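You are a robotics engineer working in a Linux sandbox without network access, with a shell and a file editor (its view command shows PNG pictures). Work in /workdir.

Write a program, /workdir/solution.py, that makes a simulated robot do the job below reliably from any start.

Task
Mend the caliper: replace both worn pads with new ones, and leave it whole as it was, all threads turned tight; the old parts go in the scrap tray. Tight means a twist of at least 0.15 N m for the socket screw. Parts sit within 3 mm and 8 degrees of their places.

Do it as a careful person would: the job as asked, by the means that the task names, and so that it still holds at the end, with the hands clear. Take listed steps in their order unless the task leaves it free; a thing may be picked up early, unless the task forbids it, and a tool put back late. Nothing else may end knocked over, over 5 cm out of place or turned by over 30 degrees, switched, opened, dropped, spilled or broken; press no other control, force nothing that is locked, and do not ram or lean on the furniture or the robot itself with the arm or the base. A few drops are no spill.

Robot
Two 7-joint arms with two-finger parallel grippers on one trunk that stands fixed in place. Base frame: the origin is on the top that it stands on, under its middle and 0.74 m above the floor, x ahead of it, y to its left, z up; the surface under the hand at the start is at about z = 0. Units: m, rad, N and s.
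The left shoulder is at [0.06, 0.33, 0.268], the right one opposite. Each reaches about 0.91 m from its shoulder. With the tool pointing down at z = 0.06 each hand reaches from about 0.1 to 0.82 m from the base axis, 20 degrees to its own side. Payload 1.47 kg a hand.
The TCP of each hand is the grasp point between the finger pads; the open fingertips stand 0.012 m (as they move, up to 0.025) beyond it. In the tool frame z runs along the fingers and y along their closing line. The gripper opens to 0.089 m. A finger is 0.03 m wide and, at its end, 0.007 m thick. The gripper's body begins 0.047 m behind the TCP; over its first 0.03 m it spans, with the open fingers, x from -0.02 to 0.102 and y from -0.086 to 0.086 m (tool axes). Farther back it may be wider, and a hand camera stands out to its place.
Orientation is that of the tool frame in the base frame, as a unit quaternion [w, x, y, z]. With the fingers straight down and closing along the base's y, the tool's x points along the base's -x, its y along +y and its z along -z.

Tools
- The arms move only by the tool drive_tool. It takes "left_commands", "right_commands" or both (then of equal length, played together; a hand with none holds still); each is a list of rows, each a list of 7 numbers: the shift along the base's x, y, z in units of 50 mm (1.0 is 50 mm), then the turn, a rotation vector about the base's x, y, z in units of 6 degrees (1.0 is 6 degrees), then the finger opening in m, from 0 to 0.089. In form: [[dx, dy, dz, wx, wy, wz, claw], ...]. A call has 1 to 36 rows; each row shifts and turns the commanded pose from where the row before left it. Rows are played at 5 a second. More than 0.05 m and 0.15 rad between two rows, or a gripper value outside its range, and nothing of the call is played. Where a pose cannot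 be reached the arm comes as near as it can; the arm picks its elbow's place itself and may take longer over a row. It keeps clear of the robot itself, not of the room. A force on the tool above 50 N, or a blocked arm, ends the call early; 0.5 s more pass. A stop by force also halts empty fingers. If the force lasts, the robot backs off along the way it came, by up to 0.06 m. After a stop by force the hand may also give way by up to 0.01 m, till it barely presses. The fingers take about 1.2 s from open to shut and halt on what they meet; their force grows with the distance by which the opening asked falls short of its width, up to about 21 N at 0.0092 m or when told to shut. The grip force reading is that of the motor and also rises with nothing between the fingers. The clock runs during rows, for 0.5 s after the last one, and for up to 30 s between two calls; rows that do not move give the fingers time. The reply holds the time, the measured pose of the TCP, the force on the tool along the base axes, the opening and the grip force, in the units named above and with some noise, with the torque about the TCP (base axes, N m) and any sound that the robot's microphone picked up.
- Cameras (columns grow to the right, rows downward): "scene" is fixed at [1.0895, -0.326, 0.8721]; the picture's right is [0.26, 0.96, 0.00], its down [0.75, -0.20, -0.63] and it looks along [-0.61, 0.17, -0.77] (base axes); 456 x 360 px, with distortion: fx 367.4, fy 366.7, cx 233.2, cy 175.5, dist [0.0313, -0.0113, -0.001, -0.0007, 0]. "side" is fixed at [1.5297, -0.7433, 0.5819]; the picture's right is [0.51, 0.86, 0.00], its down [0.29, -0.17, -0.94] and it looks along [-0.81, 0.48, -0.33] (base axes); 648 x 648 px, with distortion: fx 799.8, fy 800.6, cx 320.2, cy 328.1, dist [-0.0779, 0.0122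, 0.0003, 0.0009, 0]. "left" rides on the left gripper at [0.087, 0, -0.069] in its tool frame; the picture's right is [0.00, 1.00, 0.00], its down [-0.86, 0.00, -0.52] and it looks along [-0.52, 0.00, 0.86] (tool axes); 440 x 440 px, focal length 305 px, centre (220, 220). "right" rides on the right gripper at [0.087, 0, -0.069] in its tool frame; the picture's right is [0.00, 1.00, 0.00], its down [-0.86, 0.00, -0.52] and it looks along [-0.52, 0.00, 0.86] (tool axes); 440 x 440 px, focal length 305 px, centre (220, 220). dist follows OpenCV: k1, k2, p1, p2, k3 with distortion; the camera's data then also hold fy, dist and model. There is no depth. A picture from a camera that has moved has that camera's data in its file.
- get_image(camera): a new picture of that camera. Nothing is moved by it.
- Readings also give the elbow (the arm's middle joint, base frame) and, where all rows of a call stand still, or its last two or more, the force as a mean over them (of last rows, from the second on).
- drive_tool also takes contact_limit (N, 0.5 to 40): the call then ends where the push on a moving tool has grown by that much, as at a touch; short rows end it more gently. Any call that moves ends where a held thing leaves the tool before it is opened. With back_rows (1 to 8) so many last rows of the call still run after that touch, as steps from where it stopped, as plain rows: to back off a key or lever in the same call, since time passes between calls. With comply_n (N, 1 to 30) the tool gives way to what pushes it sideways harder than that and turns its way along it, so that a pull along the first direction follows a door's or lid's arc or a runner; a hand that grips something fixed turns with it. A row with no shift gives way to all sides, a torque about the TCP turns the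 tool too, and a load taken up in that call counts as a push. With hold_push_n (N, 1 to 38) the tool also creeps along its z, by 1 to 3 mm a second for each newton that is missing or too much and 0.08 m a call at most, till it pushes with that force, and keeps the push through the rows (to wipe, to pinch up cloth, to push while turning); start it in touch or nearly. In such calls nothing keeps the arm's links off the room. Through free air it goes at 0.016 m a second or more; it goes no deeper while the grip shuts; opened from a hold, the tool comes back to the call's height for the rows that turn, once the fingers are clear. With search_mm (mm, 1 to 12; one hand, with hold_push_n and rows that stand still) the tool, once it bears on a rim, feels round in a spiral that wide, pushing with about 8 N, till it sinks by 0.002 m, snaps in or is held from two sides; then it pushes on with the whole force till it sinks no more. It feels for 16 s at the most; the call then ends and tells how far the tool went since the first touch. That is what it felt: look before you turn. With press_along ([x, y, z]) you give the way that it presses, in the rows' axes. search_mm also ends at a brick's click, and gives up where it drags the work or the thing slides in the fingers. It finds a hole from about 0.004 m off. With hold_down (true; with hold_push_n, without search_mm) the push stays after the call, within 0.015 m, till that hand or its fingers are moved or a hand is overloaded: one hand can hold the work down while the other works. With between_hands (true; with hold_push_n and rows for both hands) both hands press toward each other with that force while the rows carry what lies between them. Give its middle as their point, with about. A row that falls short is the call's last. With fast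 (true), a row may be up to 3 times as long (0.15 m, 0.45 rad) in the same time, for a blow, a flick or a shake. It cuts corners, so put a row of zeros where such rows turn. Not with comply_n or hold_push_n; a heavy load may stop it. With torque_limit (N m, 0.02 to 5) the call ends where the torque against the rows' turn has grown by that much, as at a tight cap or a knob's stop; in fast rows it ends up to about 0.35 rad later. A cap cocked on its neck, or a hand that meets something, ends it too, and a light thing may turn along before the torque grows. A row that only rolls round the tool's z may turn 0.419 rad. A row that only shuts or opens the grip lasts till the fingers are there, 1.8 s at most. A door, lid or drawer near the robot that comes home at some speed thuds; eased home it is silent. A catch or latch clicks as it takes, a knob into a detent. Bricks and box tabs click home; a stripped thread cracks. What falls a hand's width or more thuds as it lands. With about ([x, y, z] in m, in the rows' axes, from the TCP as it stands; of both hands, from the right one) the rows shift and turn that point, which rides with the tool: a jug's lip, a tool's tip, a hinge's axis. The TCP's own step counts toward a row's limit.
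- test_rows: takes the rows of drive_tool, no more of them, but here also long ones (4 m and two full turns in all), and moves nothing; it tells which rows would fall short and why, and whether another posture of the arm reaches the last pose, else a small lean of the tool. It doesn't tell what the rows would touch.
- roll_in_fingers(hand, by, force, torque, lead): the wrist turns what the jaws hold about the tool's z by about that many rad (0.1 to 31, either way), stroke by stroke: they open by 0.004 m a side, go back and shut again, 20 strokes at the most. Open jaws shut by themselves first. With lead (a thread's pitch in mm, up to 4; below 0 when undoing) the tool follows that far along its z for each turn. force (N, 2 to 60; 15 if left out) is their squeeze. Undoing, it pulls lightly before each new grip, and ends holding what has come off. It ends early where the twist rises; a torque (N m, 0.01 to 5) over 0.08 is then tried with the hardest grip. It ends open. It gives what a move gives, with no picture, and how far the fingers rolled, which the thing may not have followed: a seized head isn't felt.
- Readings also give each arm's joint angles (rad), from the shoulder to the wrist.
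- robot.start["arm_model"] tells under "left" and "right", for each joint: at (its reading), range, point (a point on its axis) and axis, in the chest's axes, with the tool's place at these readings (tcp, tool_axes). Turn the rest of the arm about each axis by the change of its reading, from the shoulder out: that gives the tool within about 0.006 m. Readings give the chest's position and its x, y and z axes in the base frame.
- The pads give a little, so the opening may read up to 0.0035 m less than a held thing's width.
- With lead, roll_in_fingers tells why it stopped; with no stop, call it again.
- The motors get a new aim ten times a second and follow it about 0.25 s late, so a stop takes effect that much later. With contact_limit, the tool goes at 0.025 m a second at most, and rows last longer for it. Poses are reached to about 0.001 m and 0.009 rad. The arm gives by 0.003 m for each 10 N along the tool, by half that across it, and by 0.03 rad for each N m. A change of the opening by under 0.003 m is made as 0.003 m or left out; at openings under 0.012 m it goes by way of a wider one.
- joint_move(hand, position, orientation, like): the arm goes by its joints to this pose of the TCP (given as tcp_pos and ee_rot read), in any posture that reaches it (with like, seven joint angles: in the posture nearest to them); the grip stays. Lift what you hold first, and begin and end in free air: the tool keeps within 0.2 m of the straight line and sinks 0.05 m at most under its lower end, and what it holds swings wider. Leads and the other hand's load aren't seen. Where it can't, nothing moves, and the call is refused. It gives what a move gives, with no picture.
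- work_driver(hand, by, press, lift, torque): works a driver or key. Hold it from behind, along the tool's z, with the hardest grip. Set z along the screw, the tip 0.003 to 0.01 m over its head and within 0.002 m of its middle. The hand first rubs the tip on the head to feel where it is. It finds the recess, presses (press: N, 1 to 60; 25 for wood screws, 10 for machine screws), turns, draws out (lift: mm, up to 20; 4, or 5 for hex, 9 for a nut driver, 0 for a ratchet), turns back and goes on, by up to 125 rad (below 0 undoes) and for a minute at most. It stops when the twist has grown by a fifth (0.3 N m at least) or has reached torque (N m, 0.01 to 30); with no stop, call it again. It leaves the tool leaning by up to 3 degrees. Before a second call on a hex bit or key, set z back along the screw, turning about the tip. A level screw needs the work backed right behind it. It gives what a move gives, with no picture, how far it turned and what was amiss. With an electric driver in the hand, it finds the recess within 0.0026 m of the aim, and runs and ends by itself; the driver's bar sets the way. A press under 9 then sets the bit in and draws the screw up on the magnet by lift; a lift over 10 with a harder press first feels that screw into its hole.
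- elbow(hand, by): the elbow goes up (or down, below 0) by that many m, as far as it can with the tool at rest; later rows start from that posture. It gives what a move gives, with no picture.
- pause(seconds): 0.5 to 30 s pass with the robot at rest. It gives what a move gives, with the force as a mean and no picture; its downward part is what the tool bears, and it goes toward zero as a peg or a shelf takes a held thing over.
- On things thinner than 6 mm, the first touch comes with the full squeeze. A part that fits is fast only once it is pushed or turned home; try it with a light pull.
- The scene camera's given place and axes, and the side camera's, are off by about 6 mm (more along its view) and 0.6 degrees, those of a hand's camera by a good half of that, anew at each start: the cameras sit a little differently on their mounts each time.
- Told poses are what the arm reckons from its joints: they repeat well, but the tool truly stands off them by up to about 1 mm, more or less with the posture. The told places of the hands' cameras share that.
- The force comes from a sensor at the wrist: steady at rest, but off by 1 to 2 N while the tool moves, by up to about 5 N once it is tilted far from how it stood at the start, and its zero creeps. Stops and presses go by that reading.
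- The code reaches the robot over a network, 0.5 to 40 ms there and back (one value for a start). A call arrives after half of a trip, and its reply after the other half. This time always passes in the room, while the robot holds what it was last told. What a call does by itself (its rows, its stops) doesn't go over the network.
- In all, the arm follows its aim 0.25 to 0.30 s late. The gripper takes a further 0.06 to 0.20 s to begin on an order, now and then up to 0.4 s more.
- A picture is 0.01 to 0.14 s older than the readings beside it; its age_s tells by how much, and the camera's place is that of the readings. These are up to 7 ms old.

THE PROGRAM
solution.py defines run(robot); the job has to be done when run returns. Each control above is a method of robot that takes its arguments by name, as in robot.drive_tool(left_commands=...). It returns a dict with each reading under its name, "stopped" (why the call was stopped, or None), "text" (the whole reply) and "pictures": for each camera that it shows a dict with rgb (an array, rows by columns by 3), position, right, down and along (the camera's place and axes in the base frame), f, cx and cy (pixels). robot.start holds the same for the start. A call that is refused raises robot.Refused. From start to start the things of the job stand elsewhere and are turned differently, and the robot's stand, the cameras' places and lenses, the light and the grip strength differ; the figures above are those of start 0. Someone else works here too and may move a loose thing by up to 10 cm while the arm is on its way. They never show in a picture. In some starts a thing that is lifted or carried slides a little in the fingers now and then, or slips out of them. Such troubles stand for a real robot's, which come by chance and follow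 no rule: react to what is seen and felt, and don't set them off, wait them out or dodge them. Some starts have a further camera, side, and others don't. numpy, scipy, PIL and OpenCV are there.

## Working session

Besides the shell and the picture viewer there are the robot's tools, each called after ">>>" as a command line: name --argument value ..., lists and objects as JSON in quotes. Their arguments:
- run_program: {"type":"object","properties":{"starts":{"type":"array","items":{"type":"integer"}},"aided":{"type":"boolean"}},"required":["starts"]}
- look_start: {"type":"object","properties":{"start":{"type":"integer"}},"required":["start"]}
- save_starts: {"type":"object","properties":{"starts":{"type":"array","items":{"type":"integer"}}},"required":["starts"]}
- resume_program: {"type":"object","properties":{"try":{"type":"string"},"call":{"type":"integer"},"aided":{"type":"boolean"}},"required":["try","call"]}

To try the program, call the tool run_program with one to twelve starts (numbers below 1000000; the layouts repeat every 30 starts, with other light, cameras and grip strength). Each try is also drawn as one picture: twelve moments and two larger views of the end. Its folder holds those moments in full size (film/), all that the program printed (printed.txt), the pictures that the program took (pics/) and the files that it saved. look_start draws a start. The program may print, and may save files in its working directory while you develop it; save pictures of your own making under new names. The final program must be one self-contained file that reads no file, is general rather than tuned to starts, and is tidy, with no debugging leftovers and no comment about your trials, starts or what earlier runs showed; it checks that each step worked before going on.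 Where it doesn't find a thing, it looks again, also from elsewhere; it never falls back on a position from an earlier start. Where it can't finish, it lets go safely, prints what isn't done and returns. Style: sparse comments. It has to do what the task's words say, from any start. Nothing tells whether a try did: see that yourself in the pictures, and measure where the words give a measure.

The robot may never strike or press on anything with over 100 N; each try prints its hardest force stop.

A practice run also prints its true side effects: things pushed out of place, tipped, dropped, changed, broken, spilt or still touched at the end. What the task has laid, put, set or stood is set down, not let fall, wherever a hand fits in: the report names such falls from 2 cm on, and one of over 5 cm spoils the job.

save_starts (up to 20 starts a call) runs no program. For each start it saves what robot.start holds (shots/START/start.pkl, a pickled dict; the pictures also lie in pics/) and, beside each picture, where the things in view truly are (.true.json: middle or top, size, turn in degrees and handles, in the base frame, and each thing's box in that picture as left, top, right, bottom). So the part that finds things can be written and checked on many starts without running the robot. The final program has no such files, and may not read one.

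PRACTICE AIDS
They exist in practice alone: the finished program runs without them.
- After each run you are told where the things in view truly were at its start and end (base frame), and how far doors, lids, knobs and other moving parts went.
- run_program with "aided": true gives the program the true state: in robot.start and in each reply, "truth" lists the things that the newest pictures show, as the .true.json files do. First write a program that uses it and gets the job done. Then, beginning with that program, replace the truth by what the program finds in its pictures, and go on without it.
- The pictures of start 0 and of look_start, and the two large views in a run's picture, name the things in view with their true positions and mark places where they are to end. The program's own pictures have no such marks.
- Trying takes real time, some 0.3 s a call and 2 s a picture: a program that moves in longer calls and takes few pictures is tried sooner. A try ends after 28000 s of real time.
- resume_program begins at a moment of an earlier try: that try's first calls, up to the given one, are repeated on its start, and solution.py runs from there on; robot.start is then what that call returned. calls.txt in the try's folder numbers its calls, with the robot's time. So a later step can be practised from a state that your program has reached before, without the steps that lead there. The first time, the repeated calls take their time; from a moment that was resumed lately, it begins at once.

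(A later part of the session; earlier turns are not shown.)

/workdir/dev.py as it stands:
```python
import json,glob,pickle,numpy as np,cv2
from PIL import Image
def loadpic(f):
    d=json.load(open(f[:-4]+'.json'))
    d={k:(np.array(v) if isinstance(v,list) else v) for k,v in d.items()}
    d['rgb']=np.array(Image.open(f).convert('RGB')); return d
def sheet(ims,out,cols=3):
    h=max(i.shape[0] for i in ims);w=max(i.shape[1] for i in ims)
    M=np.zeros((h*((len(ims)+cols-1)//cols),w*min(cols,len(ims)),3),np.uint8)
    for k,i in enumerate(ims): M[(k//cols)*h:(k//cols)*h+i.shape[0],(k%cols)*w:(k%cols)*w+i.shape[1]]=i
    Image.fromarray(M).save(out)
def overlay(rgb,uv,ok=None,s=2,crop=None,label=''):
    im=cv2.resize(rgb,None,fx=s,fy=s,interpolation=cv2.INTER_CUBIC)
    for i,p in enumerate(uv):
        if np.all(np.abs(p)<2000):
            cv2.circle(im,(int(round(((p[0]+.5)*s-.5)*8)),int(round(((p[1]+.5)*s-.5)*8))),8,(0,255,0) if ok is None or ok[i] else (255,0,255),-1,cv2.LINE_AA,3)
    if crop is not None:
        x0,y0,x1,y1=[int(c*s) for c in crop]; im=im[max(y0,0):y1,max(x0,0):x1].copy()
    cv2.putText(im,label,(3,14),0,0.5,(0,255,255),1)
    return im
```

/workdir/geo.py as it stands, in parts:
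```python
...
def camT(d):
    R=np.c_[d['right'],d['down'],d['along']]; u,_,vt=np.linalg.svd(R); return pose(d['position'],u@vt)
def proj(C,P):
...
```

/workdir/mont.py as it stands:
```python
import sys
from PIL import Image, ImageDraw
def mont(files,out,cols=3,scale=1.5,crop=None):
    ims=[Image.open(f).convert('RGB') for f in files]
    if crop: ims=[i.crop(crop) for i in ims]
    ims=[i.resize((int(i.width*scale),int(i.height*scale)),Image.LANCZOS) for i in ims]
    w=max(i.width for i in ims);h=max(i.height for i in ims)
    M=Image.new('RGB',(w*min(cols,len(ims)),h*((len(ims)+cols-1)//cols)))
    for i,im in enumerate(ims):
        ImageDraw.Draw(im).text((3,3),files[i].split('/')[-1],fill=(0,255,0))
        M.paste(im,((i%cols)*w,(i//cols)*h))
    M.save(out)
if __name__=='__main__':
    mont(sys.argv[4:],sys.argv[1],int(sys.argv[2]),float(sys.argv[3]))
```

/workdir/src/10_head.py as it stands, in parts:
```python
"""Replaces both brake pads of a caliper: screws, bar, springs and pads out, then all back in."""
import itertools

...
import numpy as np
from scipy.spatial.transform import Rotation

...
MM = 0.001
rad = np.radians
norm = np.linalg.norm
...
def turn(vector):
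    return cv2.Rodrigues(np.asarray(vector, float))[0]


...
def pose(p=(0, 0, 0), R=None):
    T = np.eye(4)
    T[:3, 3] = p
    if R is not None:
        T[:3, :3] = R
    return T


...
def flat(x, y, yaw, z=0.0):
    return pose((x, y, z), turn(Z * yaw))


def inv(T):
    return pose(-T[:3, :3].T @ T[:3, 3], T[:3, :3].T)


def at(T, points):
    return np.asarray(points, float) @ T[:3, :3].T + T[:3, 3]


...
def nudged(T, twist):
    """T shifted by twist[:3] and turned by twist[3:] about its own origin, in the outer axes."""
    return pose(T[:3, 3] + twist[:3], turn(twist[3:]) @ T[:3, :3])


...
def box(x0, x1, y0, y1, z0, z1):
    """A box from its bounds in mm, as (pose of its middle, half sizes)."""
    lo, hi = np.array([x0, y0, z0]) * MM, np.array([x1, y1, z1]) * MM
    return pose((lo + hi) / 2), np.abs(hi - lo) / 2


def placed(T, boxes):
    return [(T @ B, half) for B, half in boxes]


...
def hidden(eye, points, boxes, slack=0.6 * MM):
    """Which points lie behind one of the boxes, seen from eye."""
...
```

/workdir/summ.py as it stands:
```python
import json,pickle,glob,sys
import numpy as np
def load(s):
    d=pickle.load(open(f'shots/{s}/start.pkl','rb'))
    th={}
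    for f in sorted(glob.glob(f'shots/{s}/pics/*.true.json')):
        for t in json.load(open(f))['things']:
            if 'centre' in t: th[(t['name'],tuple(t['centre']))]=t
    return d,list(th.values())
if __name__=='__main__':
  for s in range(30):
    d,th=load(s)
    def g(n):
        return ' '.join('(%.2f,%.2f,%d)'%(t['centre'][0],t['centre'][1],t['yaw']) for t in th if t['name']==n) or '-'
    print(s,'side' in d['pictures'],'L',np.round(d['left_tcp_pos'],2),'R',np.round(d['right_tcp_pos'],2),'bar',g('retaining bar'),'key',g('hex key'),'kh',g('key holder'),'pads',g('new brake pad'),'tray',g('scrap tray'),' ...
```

View /workdir/v/a.png

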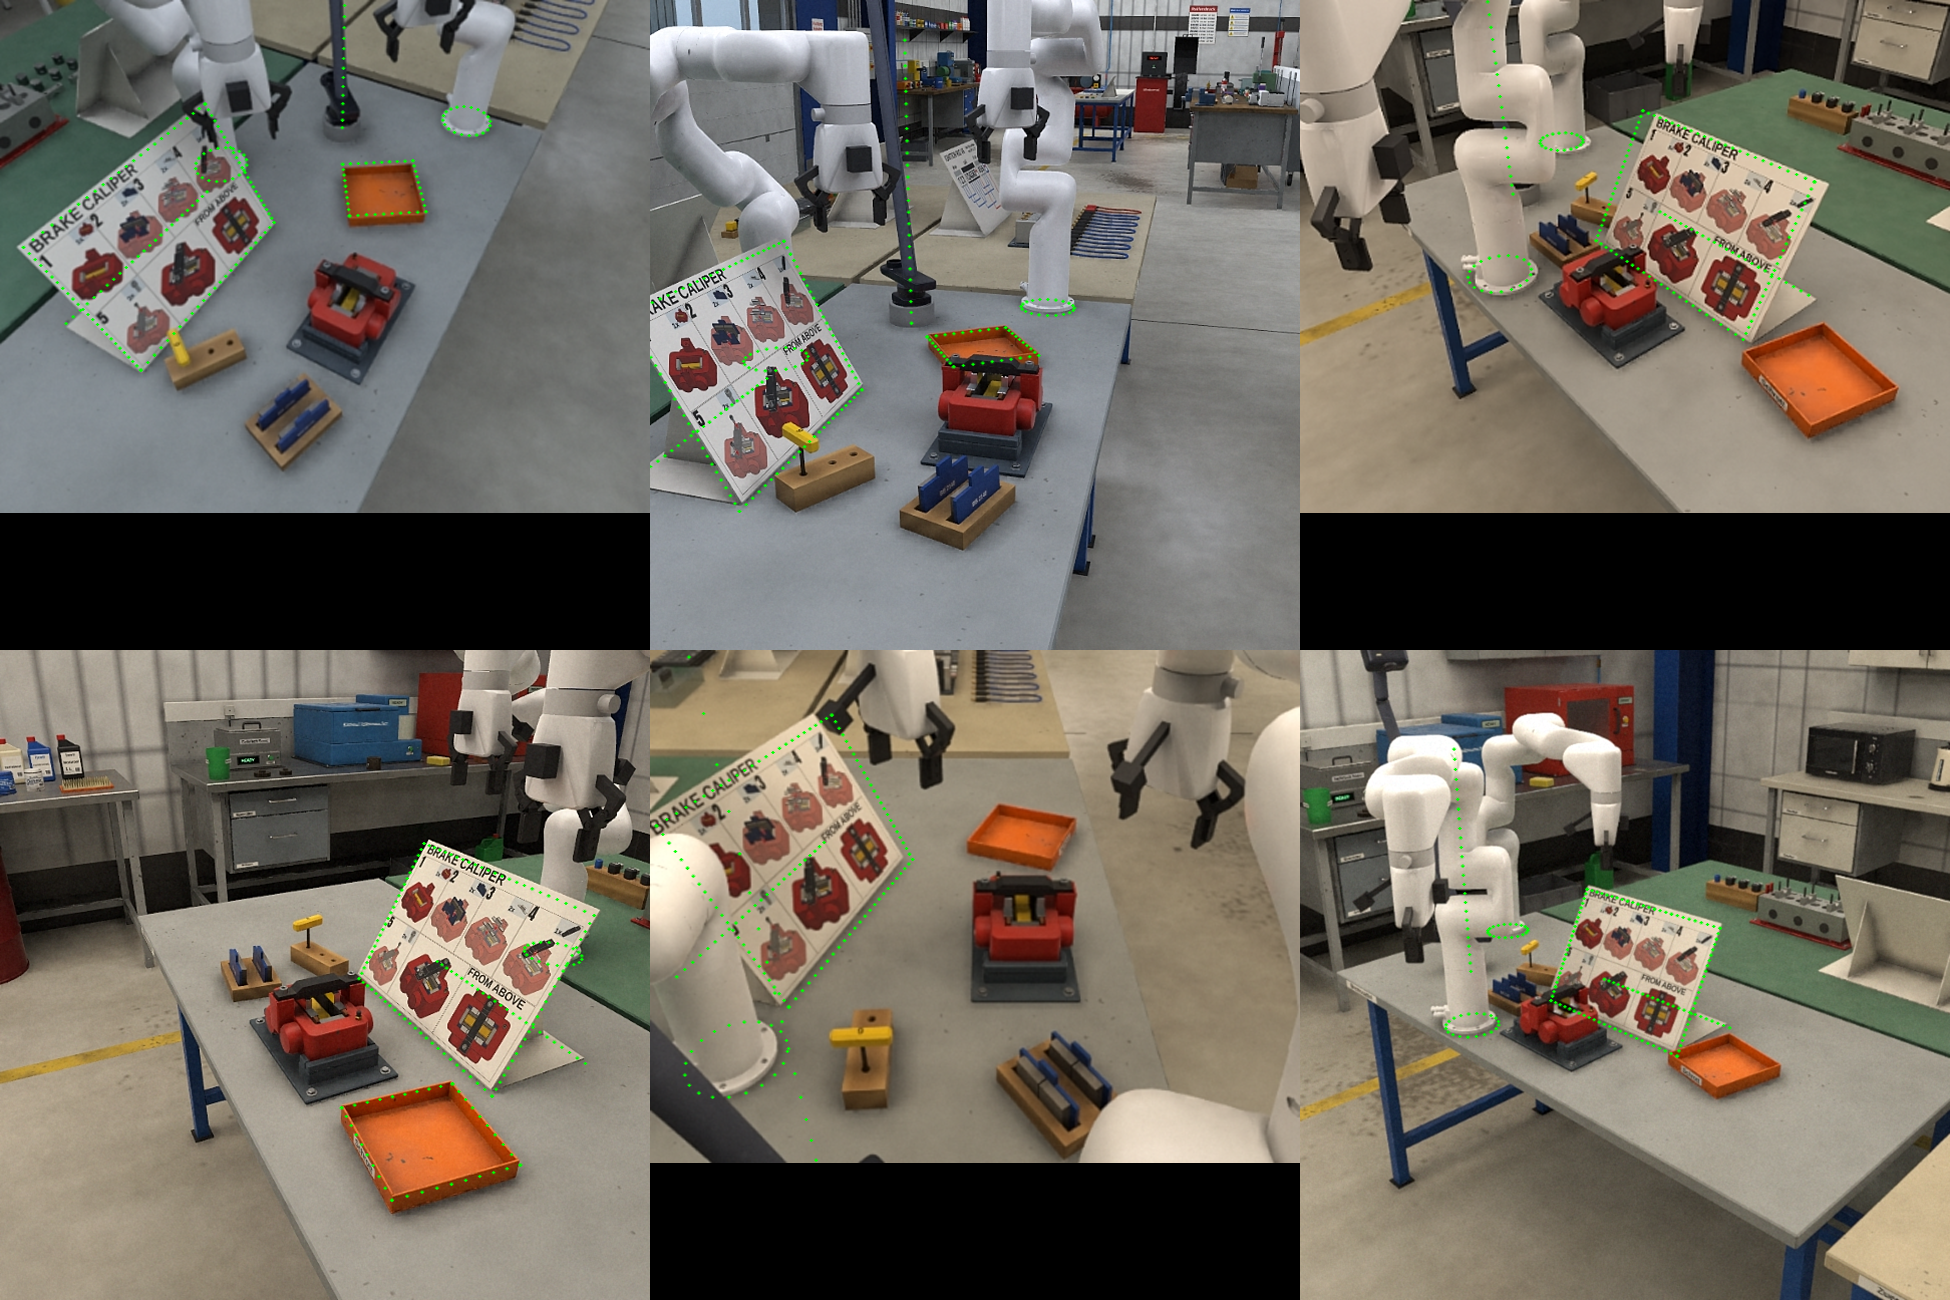

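```bash
cd /workdir; python3 mont.py v/m.png 3 1.4 runs/003_start0/pics/{002,007}_right.png runs/010_start0/pics/{092,113,122,144}_right.png; python3 -c "
import pickle; P=pickle.load(open('P0.pkl','rb')); print({k:round(v,2) for k,v in P.items() if not (k[0]=='v' and k[1].isdigit())})"
```

```text
{'x': np.float64(-0.02), 'y': np.float64(0.1), 'a': np.float64(4.36), 'su0': np.float64(43.18), 'su1': np.float64(54.62), 'sv': np.float64(20.26), 'sz': np.float64(85.33), 'bu': np.float64(81.67), 'bv': np.float64(49.52), 'bz': np.float64(84.08), 'wv': np.float64(29.69), 'wz': np.float64(85.08), 'tu': np.float64(17.01), 'tv': np.float64(75.97), 'tz': np.float64(114.55), 'ti': np.float64(44.08), 'hz': np.float64(128.13), 'hr': np.float64(6.38), 'rw': np.float64(12.04), 'rz': np.float64(128.48), 'r0': np.float64(42.03), 'r1': np.float64(32.1), 'r2': np.float64(70.92), 'fz': np.float64(120.32), 'oz': np.float64(108.84), 'orr': np.float64(4.72), 'cu': np.float64(17.63), 'cv': np.float64(5.26), 'cz': np.float64(108.02), 'wu': np.float64(40.1), 'gv': np.float64(6.63), 'gz': np.float64(91.2), 'tabu': np.float64(14.68), 'tabz': np.float64(105.7), 'pt': np.float64(2.64), 'pu': np.float64(50.47), 'pz': np.float64(89.96), 'spv1': np.float64(24.07), 'spv-1': np.float64(24.09), 'pv1': np.float64(24.27), 'pv-1': np.float64(24.21), 'c0': np.float64(0.62), 'c1': np.float64(2.37), 'c2': np.float64(3.48), 'c3': np.float64(-3.98), 'c4': np.float64(-1.42), 'c5': np.float64(-13.3)}
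```

View /workdir/v/m.png

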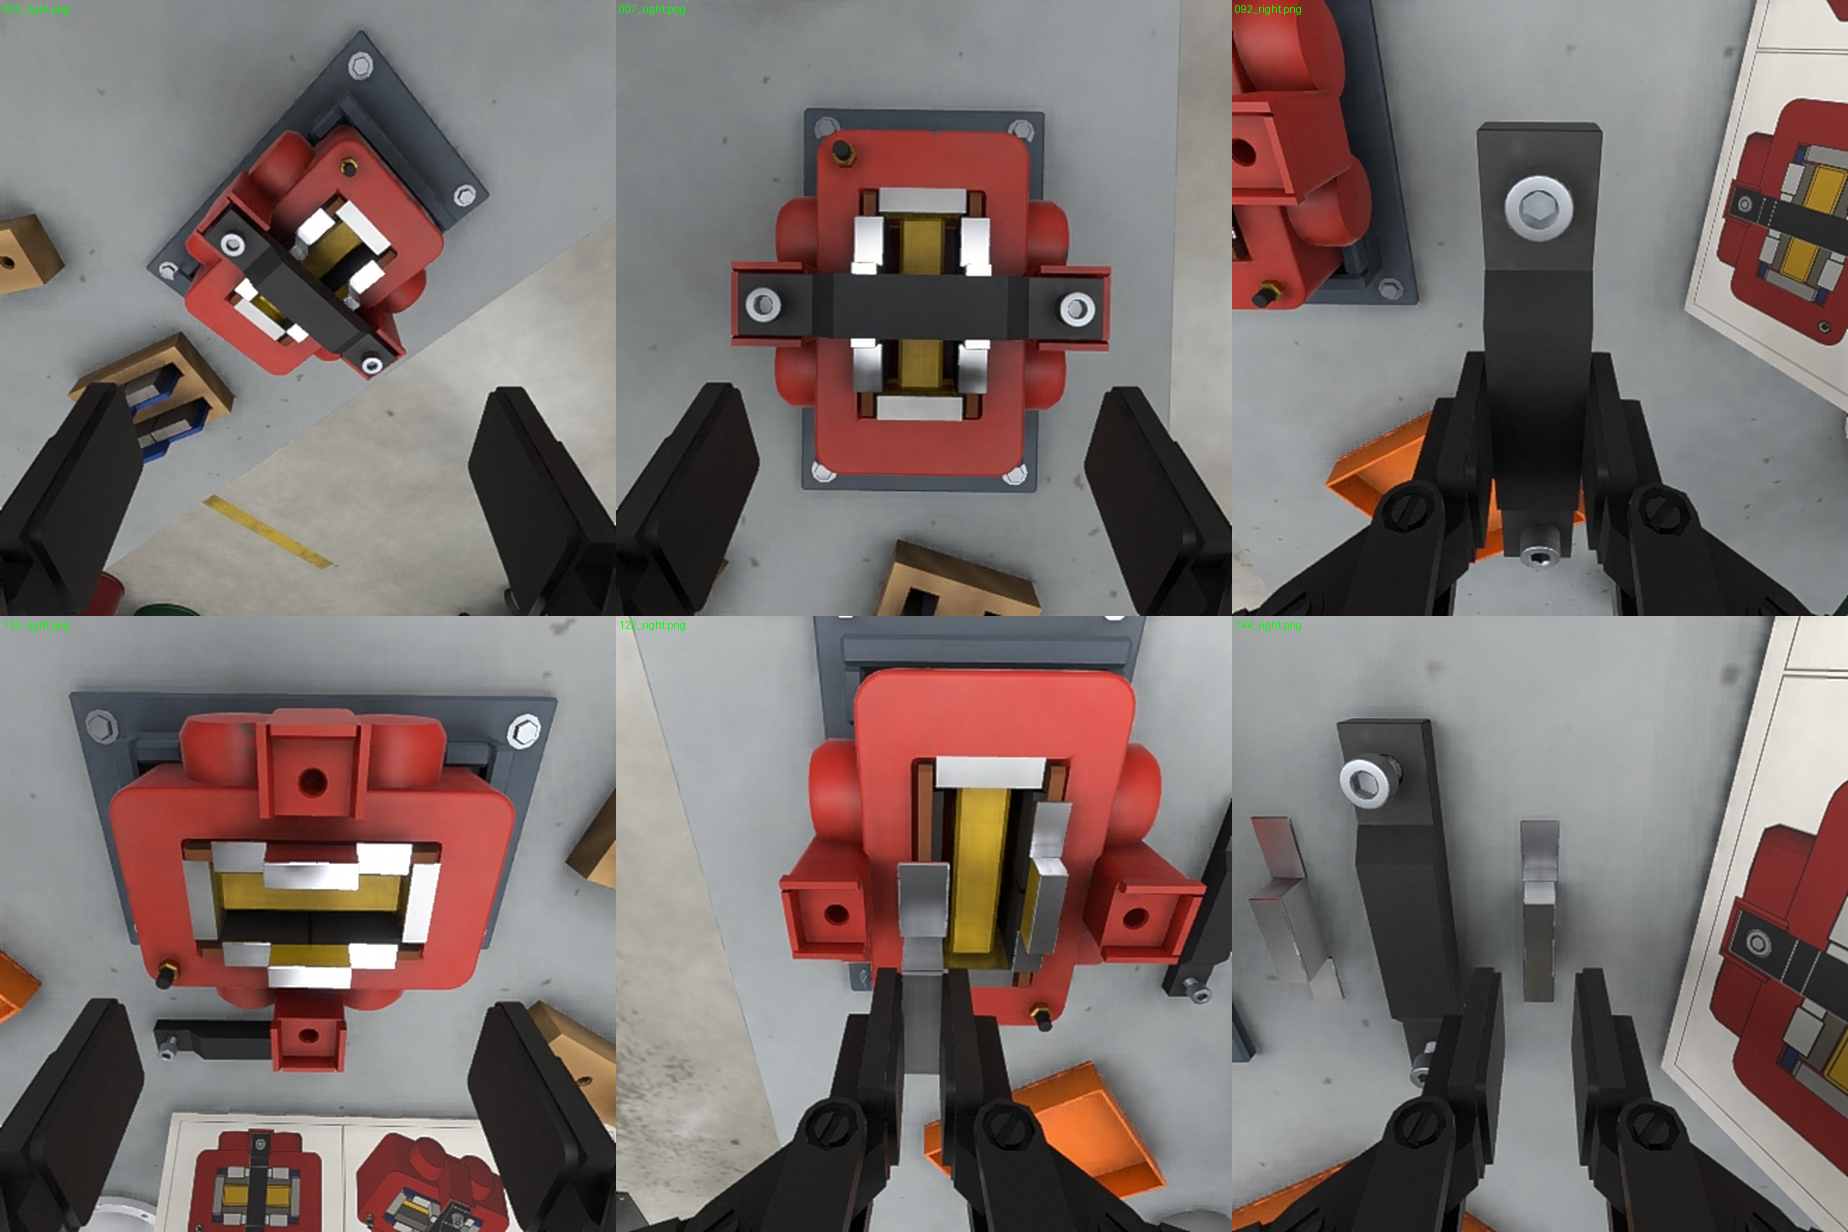

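```bash
cd /workdir; cat > src/20_shapes.py <<'E'

# ---------------------------------------------------------------- shapes (mm)

def line(a, b, count):
    """Points on a straight edge, each with the edge's direction."""
    a, b = np.array(a, float), np.array(b, float)
    along = (b - a) / norm(b - a)
    return np.c_[np.linspace(a + 1.2 * along, b - 1.2 * along, count), np.tile(along, (count, 1))]


def outline(corners, counts):
    return np.vstack([line(a, b, n) for a, b, n in zip(corners, corners[1:], counts) if n])


def frame(x, y, z, nx, ny):
    return outline([(-x, -y, z), (x, -y, z), (x, y, z), (-x, y, z), (-x, -y, z)], (nx, ny, nx, ny))


def ring(x, y, z, radius, count=16):
    c, s = np.cos(np.arange(count) * 2 * np.pi / count), np.sin(np.arange(count) * 2 * np.pi / count)
    return np.c_[x + radius * c, y + radius * s, z + 0 * c, -s, c, 0 * c]


def mirrored(axes, *edges):
    edges = np.vstack(edges)
    for axis in axes:
        edges = np.vstack([edges, edges * np.tile(1 - 2 * np.eye(3)['xy'.index(axis)], 2)])
    return edges


def twinned(axes, *blocks):
    blocks = list(blocks)
    for k in (2 * 'xy'.index(axis) for axis in axes):
        blocks += [b[:k] + (-b[k + 1], -b[k]) + b[k + 2:] for b in blocks if b[k] != -b[k + 1]]
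    return blocks


# red and blue share of the light, their spread, and least and most brightness against the bench's
TINTS = {
    'red': (0.64, 0.175, 0.075, 0.030, 0.2, 1.6),
    'orange': (0.62, 0.085, 0.070, 0.045, 0.3, 1.8),
    'yellow': (0.50, 0.085, 0.030, 0.050, 0.45, 2.2),
    'wood': (0.47, 0.190, 0.040, 0.045, 0.3, 1.8),
    'brown': (0.51, 0.195, 0.045, 0.040, 0.15, 1.2),
    'blue': (0.17, 0.550, 0.075, 0.090, 0.08, 1.1),
    'slate': (0.29, 0.380, 0.035, 0.040, 0.15, 0.7),
    'black': (0.333, 0.333, 0.050, 0.050, 0.0, 0.6),
    'white': (0.345, 0.320, 0.025, 0.025, 1.15, 4.0),
    'grey': (0.333, 0.333, 0.025, 0.025, 0.6, 1.3),
}
TINT = {name: k for k, name in enumerate(TINTS)}


class Shape:
    """Boxes for clearance and hiding, sharp edges for fitting and coloured dots for searching."""

    def __init__(self, blocks, edges, pitch=8.0):
        self.boxes = [box(*b[:6]) for b in blocks]
        self.edges = np.vstack(edges) * [MM, MM, MM, 1, 1, 1]
        dots = [np.zeros((0, 4))]
        for b in (b for b in blocks if len(b) > 6):
            lo, hi = np.array(b[0:6:2], float), np.array(b[1:6:2], float)
            counts = np.maximum(np.round((hi - lo) / pitch), 1).astype(int)
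            grid = [l + (h - l) * (np.arange(n) + 0.5) / n for l, h, n in zip(lo, hi, counts)]
            for axis, bound in itertools.product(range(3), (lo, hi)):
                face = grid[:axis] + [[bound[axis]]] + grid[axis + 1:]
                dots.append(list(itertools.product(*face, [TINT[b[6]]])))
        dots = np.vstack(dots)
        self.dots, self.tints = dots[:, :3] * MM, dots[:, 3].astype(int)

    def joined(self, other, T):
        """This shape with another one standing at T in it."""
        both = copy.copy(self)
        both.boxes = self.boxes + placed(T, other.boxes)
        moved = np.c_[at(T, other.edges[:, :3]), other.edges[:, 3:] @ T[:3, :3].T]
        both.edges = np.vstack([self.edges, moved])
        both.dots, both.tints = np.vstack([self.dots, at(T, other.dots)]), np.r_[self.tints, other.tints]
        return both


def pad_shape(tint, lining):
    """Origin under the middle of the back plate; the lining faces +y."""
    plate = outline([(0, 2.5, 68), (15, 2.5, 68), (15, 2.5, 52), (52, 2.5, 52), (52, 2.5, 0), (0, 2.5, 0)],
                    (5, 4, 10, 12, 10))
    return Shape(
        [(-52, 52, -2.5, 2.5, 0, 52, tint), (-15, 15, -2.5, 2.5, 52, 68, tint), (-42, 42, 2.5, lining, 3, 49)],
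        [mirrored('xy', plate),
         mirrored('x', outline([(1, lining, 49), (42.2, lining, 49), (42.2, lining, 3)], (8, 6)))], 5.0)


# x runs along the pads and y along the bar; the origin is on the bench
CALIPER = Shape(
    twinned('xy', (-127, 127, -80, 80, 0, 6, 'slate'), (-96, 96, -58, 58, 6, 36, 'slate'),
            (-81, 81, 30, 49, 30, 84.5, 'red'), (55, 81, -30, 30, 30, 84.5, 'red'),
            (20, 52, 49, 68, 42, 74, 'red'), (-17, 17, 45, 76, 45, 108.8, 'red'),
            (14, 17, 45, 76, 108.8, 114.6), (-17, 17, 73, 76, 108.8, 114.6),
            (43.2, 54.6, -20.3, 20.3, 40, 85.3), (-43, 43, -9, 9, 30, 72), (66, 76, 33, 43, 84, 100)),
    [mirrored('x', outline([(43.2, -20.3, 85.3), (54.6, -20.3, 85.3), (54.6, 20.3, 85.3), (43.2, 20.3, 85.3),
                            (43.2, -20.3, 85.3)], (5, 14, 5, 14)), line((81.7, -36, 84.1), (81.7, 36, 84.1), 16)),
     mirrored('xy', line((20, 49.5, 84.1), (68, 49.5, 84.1), 10), line((17, 46, 114.6), (17, 74, 114.6), 10)),
     mirrored('y', line((-50, 29.7, 85.1), (50, 29.7, 85.1), 20), line((-13, 76, 114.6), (13, 76, 114.6), 10),
              ring(0, 58, 108.8, 4.7))], 14.0)
BAR = Shape(
    twinned('y', (-12, 12, -71, 71, 0, 11.3, 'black'), (-12, 12, -32, 32, 11.3, 19.5, 'black'),
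            (-12, 12, 32, 37, 11.3, 15.4)),
    [mirrored('xy', outline([(0, 32.1, 19.5), (12, 32.1, 19.5), (12, 0, 19.5)], (4, 10)),
              outline([(0, 42, 11.3), (12, 42, 11.3), (12, 71, 11.3), (0, 71, 11.3)], (4, 8, 4)),
              outline([(12, 0, 0), (12, 71, 0), (0, 71, 0)], (12, 4)))])
SCREW = Shape([(-4.6, 4.6, -4.6, 4.6, 0, 8), (-3, 3, -3, 3, -20, 0)], [ring(0, 0, 8, 6.4, 20)])
SPRING = Shape(
    twinned('x', (-17.6, 17.6, -5.2, 5.2, 16.4, 18), (16, 17.6, -5.2, 5.2, 0, 18), (17.6, 40, -6.6, 6.6, -0.4, 1.2)),
    [frame(17.6, 5.25, 18, 10, 4),
     mirrored('xy', outline([(17.6, 5.25, 18), (17.6, 5.25, 1.2), (17.6, 6.6, 1.2), (40.1, 6.6, 1.2), (40.1, 0, 1.2)],
                            (5, 0, 7, 3)))])
WORN_PAD, NEW_PAD = pad_shape('brown', 7.5), pad_shape('blue', 13.8)
# origin at the tip; the handle lies along x
KEY = Shape(
    [(-34, 34, -8.8, 8.8, 79.5, 90.4, 'yellow'), (-31, 31, -5, 5, 75, 95.3, 'yellow'), (-2.6, 2.6, -2.6, 2.6, 0, 75)],
    [frame(31.4, 5.2, 95.3, 14, 4), mirrored('y', line((-31, 9, 90.4), (31, 9, 90.4), 14),
                                             line((-31, 9, 79.5), (31, 9, 79.5), 10)),
     mirrored('x', line((35, -5, 90.4), (35, 5, 90.4), 4), line((35, -5, 79.5), (35, 5, 79.5), 4))], 6.0)
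HOLDER = Shape(
    [(-65.8, 65.8, -24.9, 24.9, 0, 35.8, 'wood')],
    [frame(65.9, 25, 35.8, 20, 10), frame(65.9, 25, 0, 12, 6),
     ring(-35, 0, 35.8, 5.1, 12), ring(11.4, 0, 35.8, 5.4, 12), ring(47.2, 0, 35.8, 5.4, 12)], 12.0)
RACK = Shape(
    twinned('xy', (-66, 66, 34.7, 48, 0, 25.8, 'wood'), (-66, 66, -14.7, 14.7, 0, 25.8, 'wood'),
            (54.3, 66, 14.7, 34.7, 0, 25.8, 'wood'), (-66, 66, -48, 48, 0, 5.8)),
    [frame(66.1, 48.1, 25.8, 20, 16), frame(66.1, 48.1, 0, 12, 10),
     mirrored('y', frame(54.3, 10, 25.8, 14, 5) + [0, 24.7, 0, 0, 0, 0])], 12.0)
TRAY = Shape(
    twinned('xy', (-85, 85, -85, 85, 0, 4, 'orange'), (-85, 85, 80, 85, 4, 30, 'orange'),
            (80, 85, -80, 80, 4, 30, 'orange')),
    [frame(85, 85, 30, 20, 20), frame(85, 85, 0, 12, 12)], 22.0)
BOARD = Shape([(-210, 210, 0, 4, 0, 297)] + twinned('x', (196, 208, -0.1, 0, 10, 287, 'white'),
                                                    (-196, 196, -0.1, 0, 2, 12, 'white'),
                                                    (20, 196, -0.1, 0, 270, 294, 'white')),
              [outline([(-210, 0, 0), (210, 0, 0), (210, 0, 297), (-210, 0, 297), (-210, 0, 0)], (30, 24, 30, 24))],
              22.0)
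LEAFLET = Shape([(-210, 210, -92, 96, 0, 2), (-5, 5, -40, 70, 0, 110)], [np.zeros((0, 6))]).joined(
    BOARD, pose((0, -0.096, 0), turn(X * -0.468)))

BAR_SEAT = pose((0, 0, 0.109))
SCREWS_IN_BAR = [pose((0, s * 0.058, 0.011)) for s in (-1, 1)]
SPRING_SEATS = [pose((0, s * 0.0241, 0.09)) for s in (-1, 1)]
PAD_SEATS = [flat(0, -0.0243, 0, 0.038), flat(0, 0.0243, np.pi, 0.038)]
PADS_IN_RACK = [pose((0, s * 0.0247 - 0.00625, 0.0058), turn(X * -0.075)) for s in (-1, 1)]
KEY_IN_HOLDER = flat(-0.035, 0, np.pi / 2, 0.006)
E
sed -i 's/^import itertools/import copy\nimport itertools/' src/10_head.py
cat > src/30_vision.py <<'E'

# ---------------------------------------------------------------- pictures

def camera_pose(picture):
    u, _, vt = np.linalg.svd(np.c_[picture['right'], picture['down'], picture['along']])
    return pose(picture['position'], u @ vt)


class View:
    """One picture with its camera's pose and the boxes of the hand that may hide things in it."""

    def __init__(self, picture, mount=np.eye(4), blinds=()):
        self.rgb = np.asarray(picture['rgb'])[..., :3]
        self.told = camera_pose(picture)
        self.camera = self.told @ mount
        self.focal = np.array([picture['f'], picture.get('fy', picture['f'])])
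        self.centre = np.array([picture['cx'], picture['cy']]) - 0.5
        self.dist = np.asarray(picture.get('dist', np.zeros(5)))
        self.size = np.array(self.rgb.shape[1::-1])
        self.blinds = list(blinds)
        self.tone = cv2.GaussianBlur(np.sqrt(self.rgb.astype(np.float32) / 255 + 0.02), (0, 0), 0.7)
        self.cache = {}

    def pixels(self, q):
        """Pixels of points given in the camera's frame."""
        p = np.clip(q[..., :2] / np.maximum(q[..., 2:], 1e-3), -1.5, 1.5)
        if self.dist.any():
            r2 = (p ** 2).sum(-1, keepdims=True)
            p = p * (1 + self.dist[0] * r2 + self.dist[1] * r2 ** 2)
        return p * self.focal + self.centre

    def project(self, points):
        return self.pixels(at(inv(self.camera), points))

    def inside(self, uv, rim=3):
        return ((uv > rim) & (uv < self.size - 1 - rim)).all(-1)

    def read(self, maps, uv, layer):
        """Values of the layers at pixels, and which of the pixels are in the picture."""
        u, v = (np.clip(uv[..., k] + 0.5, 0, self.size[k] - 1).astype(int) for k in (0, 1))
        return maps[layer, v, u], self.inside(uv, 1)

    def tint_maps(self):
        if 'tints' not in self.cache:
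            rgb = cv2.GaussianBlur(self.rgb.astype(np.float32), (0, 0), 0.8) + 2
            plain = (rgb.max(2) < 1.35 * rgb.min(2)) & (rgb.mean(2) > 60)
            rgb = rgb / np.median(rgb[plain] if plain.any() else rgb.reshape(-1, 3), axis=0)
            light = rgb.mean(2)
            red, blue = rgb[..., 0] / (3 * light), rgb[..., 2] / (3 * light)
            self.cache['tints'] = np.array([
                np.exp(-0.5 * (((red - r) / sr) ** 2 + ((blue - b) / sb) ** 2) ** 2 / 2)
                * np.clip((light - least) / 0.15 + 0.5, 0, 1) * np.clip((most - light) / 0.15 + 0.5, 0, 1)
                for r, b, sr, sb, least, most in TINTS.values()])
        return self.cache['tints']

    def edge_maps(self, reach):
        """For eight directions, how near each pixel is to an edge that runs across it."""
        if reach not in self.cache:
            gx, gy = (cv2.Sobel(self.tone, -1, *d, scale=1 / 8) for d in ((1, 0), (0, 1)))
            xx, xy, yy = (gx * gx).sum(2), (gx * gy).sum(2), (gy * gy).sum(2)
            strength, angle = np.sqrt(xx + yy), 0.5 * np.arctan2(2 * xy, xx - yy)
            v, u = np.indices(strength.shape, np.float32)
            sides = [cv2.remap(strength, u + s * np.cos(angle), v + s * np.sin(angle), cv2.INTER_LINEAR)
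                     for s in (-1, 1)]
            crest = (strength >= np.maximum(*sides)) & (strength > 0.014)
            maps = []
            for k in range(8):
                ours = crest & (np.abs(np.cos(angle - k * np.pi / 8)) > np.cos(0.3))
                distance = cv2.distanceTransform((~ours).astype(np.uint8), cv2.DIST_L2, 3)
                maps.append(np.exp(-0.5 * (np.minimum(distance, 50) / reach) ** 2))
            self.cache[reach] = np.array(maps)
        return self.cache[reach]

    def edges_of(self, shape, T, others):
        """The shape's edge points that show, with their pixels and the normals there."""
        points = at(T, shape.edges[:, :3])
        shows = ~hidden(self.camera[:3, 3], points, placed(T, shape.boxes) + others + self.blinds)
        uv = self.project(points[shows])
        along = self.project(points[shows] + shape.edges[shows, 3:] @ T[:3, :3].T * MM) - uv
        normals = along[:, ::-1] * [-1, 1] / (norm(along, axis=1, keepdims=True) + 1e-9)
        return points[shows], uv, normals

    def edge_offsets(self, uv, normals, radius):
        """How far along each normal the likeliest edge lies, and a weight for it."""
        steps = np.arange(-radius - 1, radius + 1.01, 0.25)
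        probe = (uv[:, None] + normals[:, None] * steps[:, None]).astype(np.float32)
        tone = cv2.remap(self.tone, probe[..., 0], probe[..., 1], cv2.INTER_CUBIC)
        rise, steps = norm(tone[:, 4:] - tone[:, :-4], axis=2), steps[3:-3]
        before, mid, after = rise[:, :-2], rise[:, 1:-1], rise[:, 2:]
        merit = (mid >= before) * (mid > after) * np.minimum(mid, 0.12) * np.exp(-0.85 * (steps / radius) ** 2)
        best = np.arange(len(uv)), merit.argmax(1)
        fine = 0.125 * (before - after)[best] / np.minimum((before - 2 * mid + after)[best], -1e-9)
        found = (merit[best] > 0) & (mid[best] > 0.015) & self.inside(uv)
        return steps[best[1]] + np.clip(fine, -0.25, 0.25), found * np.minimum(mid[best] / 0.06, 1)


def grid(a, b, span, step):
    """Shifts on a square lattice in the plane of the directions a and b."""
    ticks = np.arange(-round(span / step), round(span / step) + 1) * step
    return (ticks[:, None, None] * a + ticks[:, None] * b).reshape(-1, 3)


def thinned(count, most):
    return np.linspace(0, count - 1, min(count, most)).astype(int)


def scan(shape, poses, shifts, views, others=(), blur=2 * MM):
    """The best of the poses, each tried with each shift, by edges and colours; with its score from 0 to 1."""
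    best = -1, poses[0]
    for T in poses:
        total, count = np.zeros((2, 2, len(shifts)))
        for view in views:
            to_camera = inv(view.camera)
            moves = (shifts @ to_camera[:3, :3].T)[:, None]
            points, _, normals = view.edges_of(shape, T, list(others))
            layers = np.round(np.arctan2(normals[:, 1], normals[:, 0]) / (np.pi / 8)).astype(int) % 8
            reach = np.clip(np.round(blur * view.focal[0] / norm(poses[0][:3, 3] - view.camera[:3, 3])), 1, 8)
            dots = at(T, shape.dots)
            shows = ~hidden(view.camera[:3, 3], dots, placed(T, shape.boxes) + list(others) + view.blinds)
            for k, (maps, points, layers) in enumerate([(view.edge_maps(reach), points, layers),
                                                        (view.tint_maps(), dots[shows], shape.tints[shows])]):
                some = thinned(len(points), 120)
                values, inside = view.read(maps, view.pixels(at(to_camera, points[some]) + moves), layers[some])
                total[k] += (values * inside).sum(1)
                count[k] += inside.sum(1)
        scores = (total / (count + 12))[:2 if len(shape.dots) else 1].mean(0)
        if scores.max() > best[0]:
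            best = scores.max(), pose(T[:3, 3] + shifts[scores.argmax()], T[:3, :3])
    return best


def refine(shape, T, views, spread, others=(), axes=None, radii=(4, 3, 2.5, 2, 1.5, 1.5)):
    """Fits the edges. The pose may move by about spread (3 shifts, 3 turns) in the frame axes.

    Gives the pose and the share of the edge points that lie on an edge."""
    axes = T if axes is None else axes
    start, twist, share = T, np.zeros(6), 0.0
    for radius in radii:
        A, b, hits = [np.diag(1 / np.asarray(spread))], [-twist / spread], []
        for view in views:
            points, uv, normals = view.edges_of(shape, T, list(others))
            if not view.inside(uv).any():
                continue
            offsets, weights = view.edge_offsets(uv, normals, radius)
            hits += list(((np.abs(offsets) < 0.9) & (weights > 0.3))[view.inside(uv)])
            ways = [np.tile(w, (len(uv), 1)) for w in axes[:3, :3].T]
            ways += [np.cross(w, points - axes[:3, 3]) for w in ways]
            slopes = np.array([((view.project(points + w * 1e-5) - uv) * normals).sum(1) / 1e-5 for w in ways]).T
            weights = np.sqrt(weights / (1 + (offsets / (0.35 * radius)) ** 2)) / 0.7
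            A.append(slopes * weights[:, None])
            b.append(offsets * weights)
        twist = twist + np.linalg.lstsq(np.vstack(A), np.concatenate(b), rcond=None)[0]
        T = axes @ nudged(np.eye(4), twist) @ inv(axes) @ start
        share = sum(hits) / (len(hits) + 5)
    return T, share


def spread_of(x, y, z, rx, ry, rz):
    """A spread from mm and degrees."""
    return np.r_[np.array([x, y, z]) * MM, rad([rx, ry, rz])]


STANDING = spread_of(5, 5, 0.4, 0.15, 0.15, 4)


def yawed(T, angles):
    return [nudged(T, np.r_[0, 0, 0, 0, 0, a]) for a in rad(angles)]


def search(shape, poses, views, span, others=()):
    """Finds a thing that stands on the bench within span of one of the poses."""
    _, T = scan(shape, poses, grid(X, Y, span, 6 * MM), views, others, 4 * MM)
    return scan(shape, yawed(T, np.arange(-8, 9, 2)), grid(X, Y, 7.5 * MM, 1.5 * MM), views, others, 1.2 * MM)


def likely_spots(views, tint, height, width, count):
    """The places on the bench where most of a colour shows at that height."""
    x, y = np.meshgrid(np.arange(-0.1, 1.05, 0.01), np.arange(-0.95, 0.95, 0.01))
    total, seen = np.zeros(x.shape), np.full(x.shape, 0.5)
    for view in views:
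        values, inside = view.read(view.tint_maps(), view.project(np.dstack([x, y, 0 * x + height])), TINT[tint])
        total, seen = total + values * inside, seen + inside
    heat, spots = cv2.GaussianBlur(total / seen, (0, 0), width / 0.03), []
    for _ in range(count):
        k = heat.argmax()
        spots.append((x.flat[k], y.flat[k]))
        heat[np.hypot(x - x.flat[k], y - y.flat[k]) < max(0.6 * width, 0.05)] = -1
    return spots


def mount_from(shape, T, views):
    """The hand camera's true pose against its told one, and the pose of the shape, from several views."""
    points = shape.edges[::4, :3]
    targets = []
    for view in views:
        _, own = search(shape, yawed(T, (-10, 0, 10)), [view], 24 * MM)
        own, share = refine(shape, own, [view], spread_of(4, 4, 6, 1, 1, 2), axes=own @ pose(Z * 0.1),
                            radii=(5, 4, 3, 3, 2, 2, 1.5, 1.5))
        if share > 0.5:
            targets.append((view, view.project(at(own, points))))
    if len(targets) < 3:
        return None
    spread = np.r_[spread_of(4, 4, 5, 0.6, 0.6, 0.6), spread_of(30, 30, 0.3, 0.05, 0.05, 20)]

    def misses(x):
        mount, stand = nudged(np.eye(4), (x * spread)[:6]), nudged(T, (x * spread)[6:])
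        return np.concatenate([x] + [0.2 * (view.pixels(at(inv(view.told @ mount) @ stand, points)) - uv).ravel()
                                     for view, uv in targets])

    x = least_squares(misses, np.zeros(12), loss='soft_l1').x
    if np.sqrt(np.mean(misses(x)[12:] ** 2)) / 0.2 > 1.2:
        return None
    return nudged(np.eye(4), (x * spread)[:6]), nudged(T, (x * spread)[6:])
E
sed -i 's/^from scipy.spatial.transform import Rotation/from scipy.optimize import least_squares\nfrom scipy.spatial.transform import Rotation/' src/10_head.py
cat > t1.py <<'E'
import time
for f in ('10_head','20_shapes','30_vision'): exec(open(f'src/{f}.py').read())
from dev import *
from summ import load
WHOLE=CALIPER.joined(BAR,BAR_SEAT)
for s in SCREWS_IN_BAR: WHOLE=WHOLE.joined(SCREW,BAR_SEAT@s)
FULL_RACK=RACK.joined(NEW_PAD,PADS_IN_RACK[0]).joined(NEW_PAD,PADS_IN_RACK[1])
FULL_HOLDER=HOLDER.joined(KEY,KEY_IN_HOLDER)
if __name__=='__main__':
    ims=[]
    for s,c in ((0,'scene'),(1,'scene'),(14,'side'),(4,'scene'),(2,'scene'),(9,'right')):
        d,th=load(s); v=View(d['pictures'][c]); m=v.tint_maps()
        cols=np.array([(255,0,0),(255,140,0),(255,255,0),(190,150,90),(130,60,20),(0,0,255),(0,200,200),(120,0,120),(255,255,255),(110,110,110)])
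        im=(cols[m.argmax(0)]*m.max(0)[...,None]).astype(np.uint8)
        ims.append(cv2.resize(im,None,fx=650/im.shape[1],fy=650/im.shape[1]))
    sheet(ims,'v/a.png',3)
E
python3 t1.py
```

```text
(no output)
```

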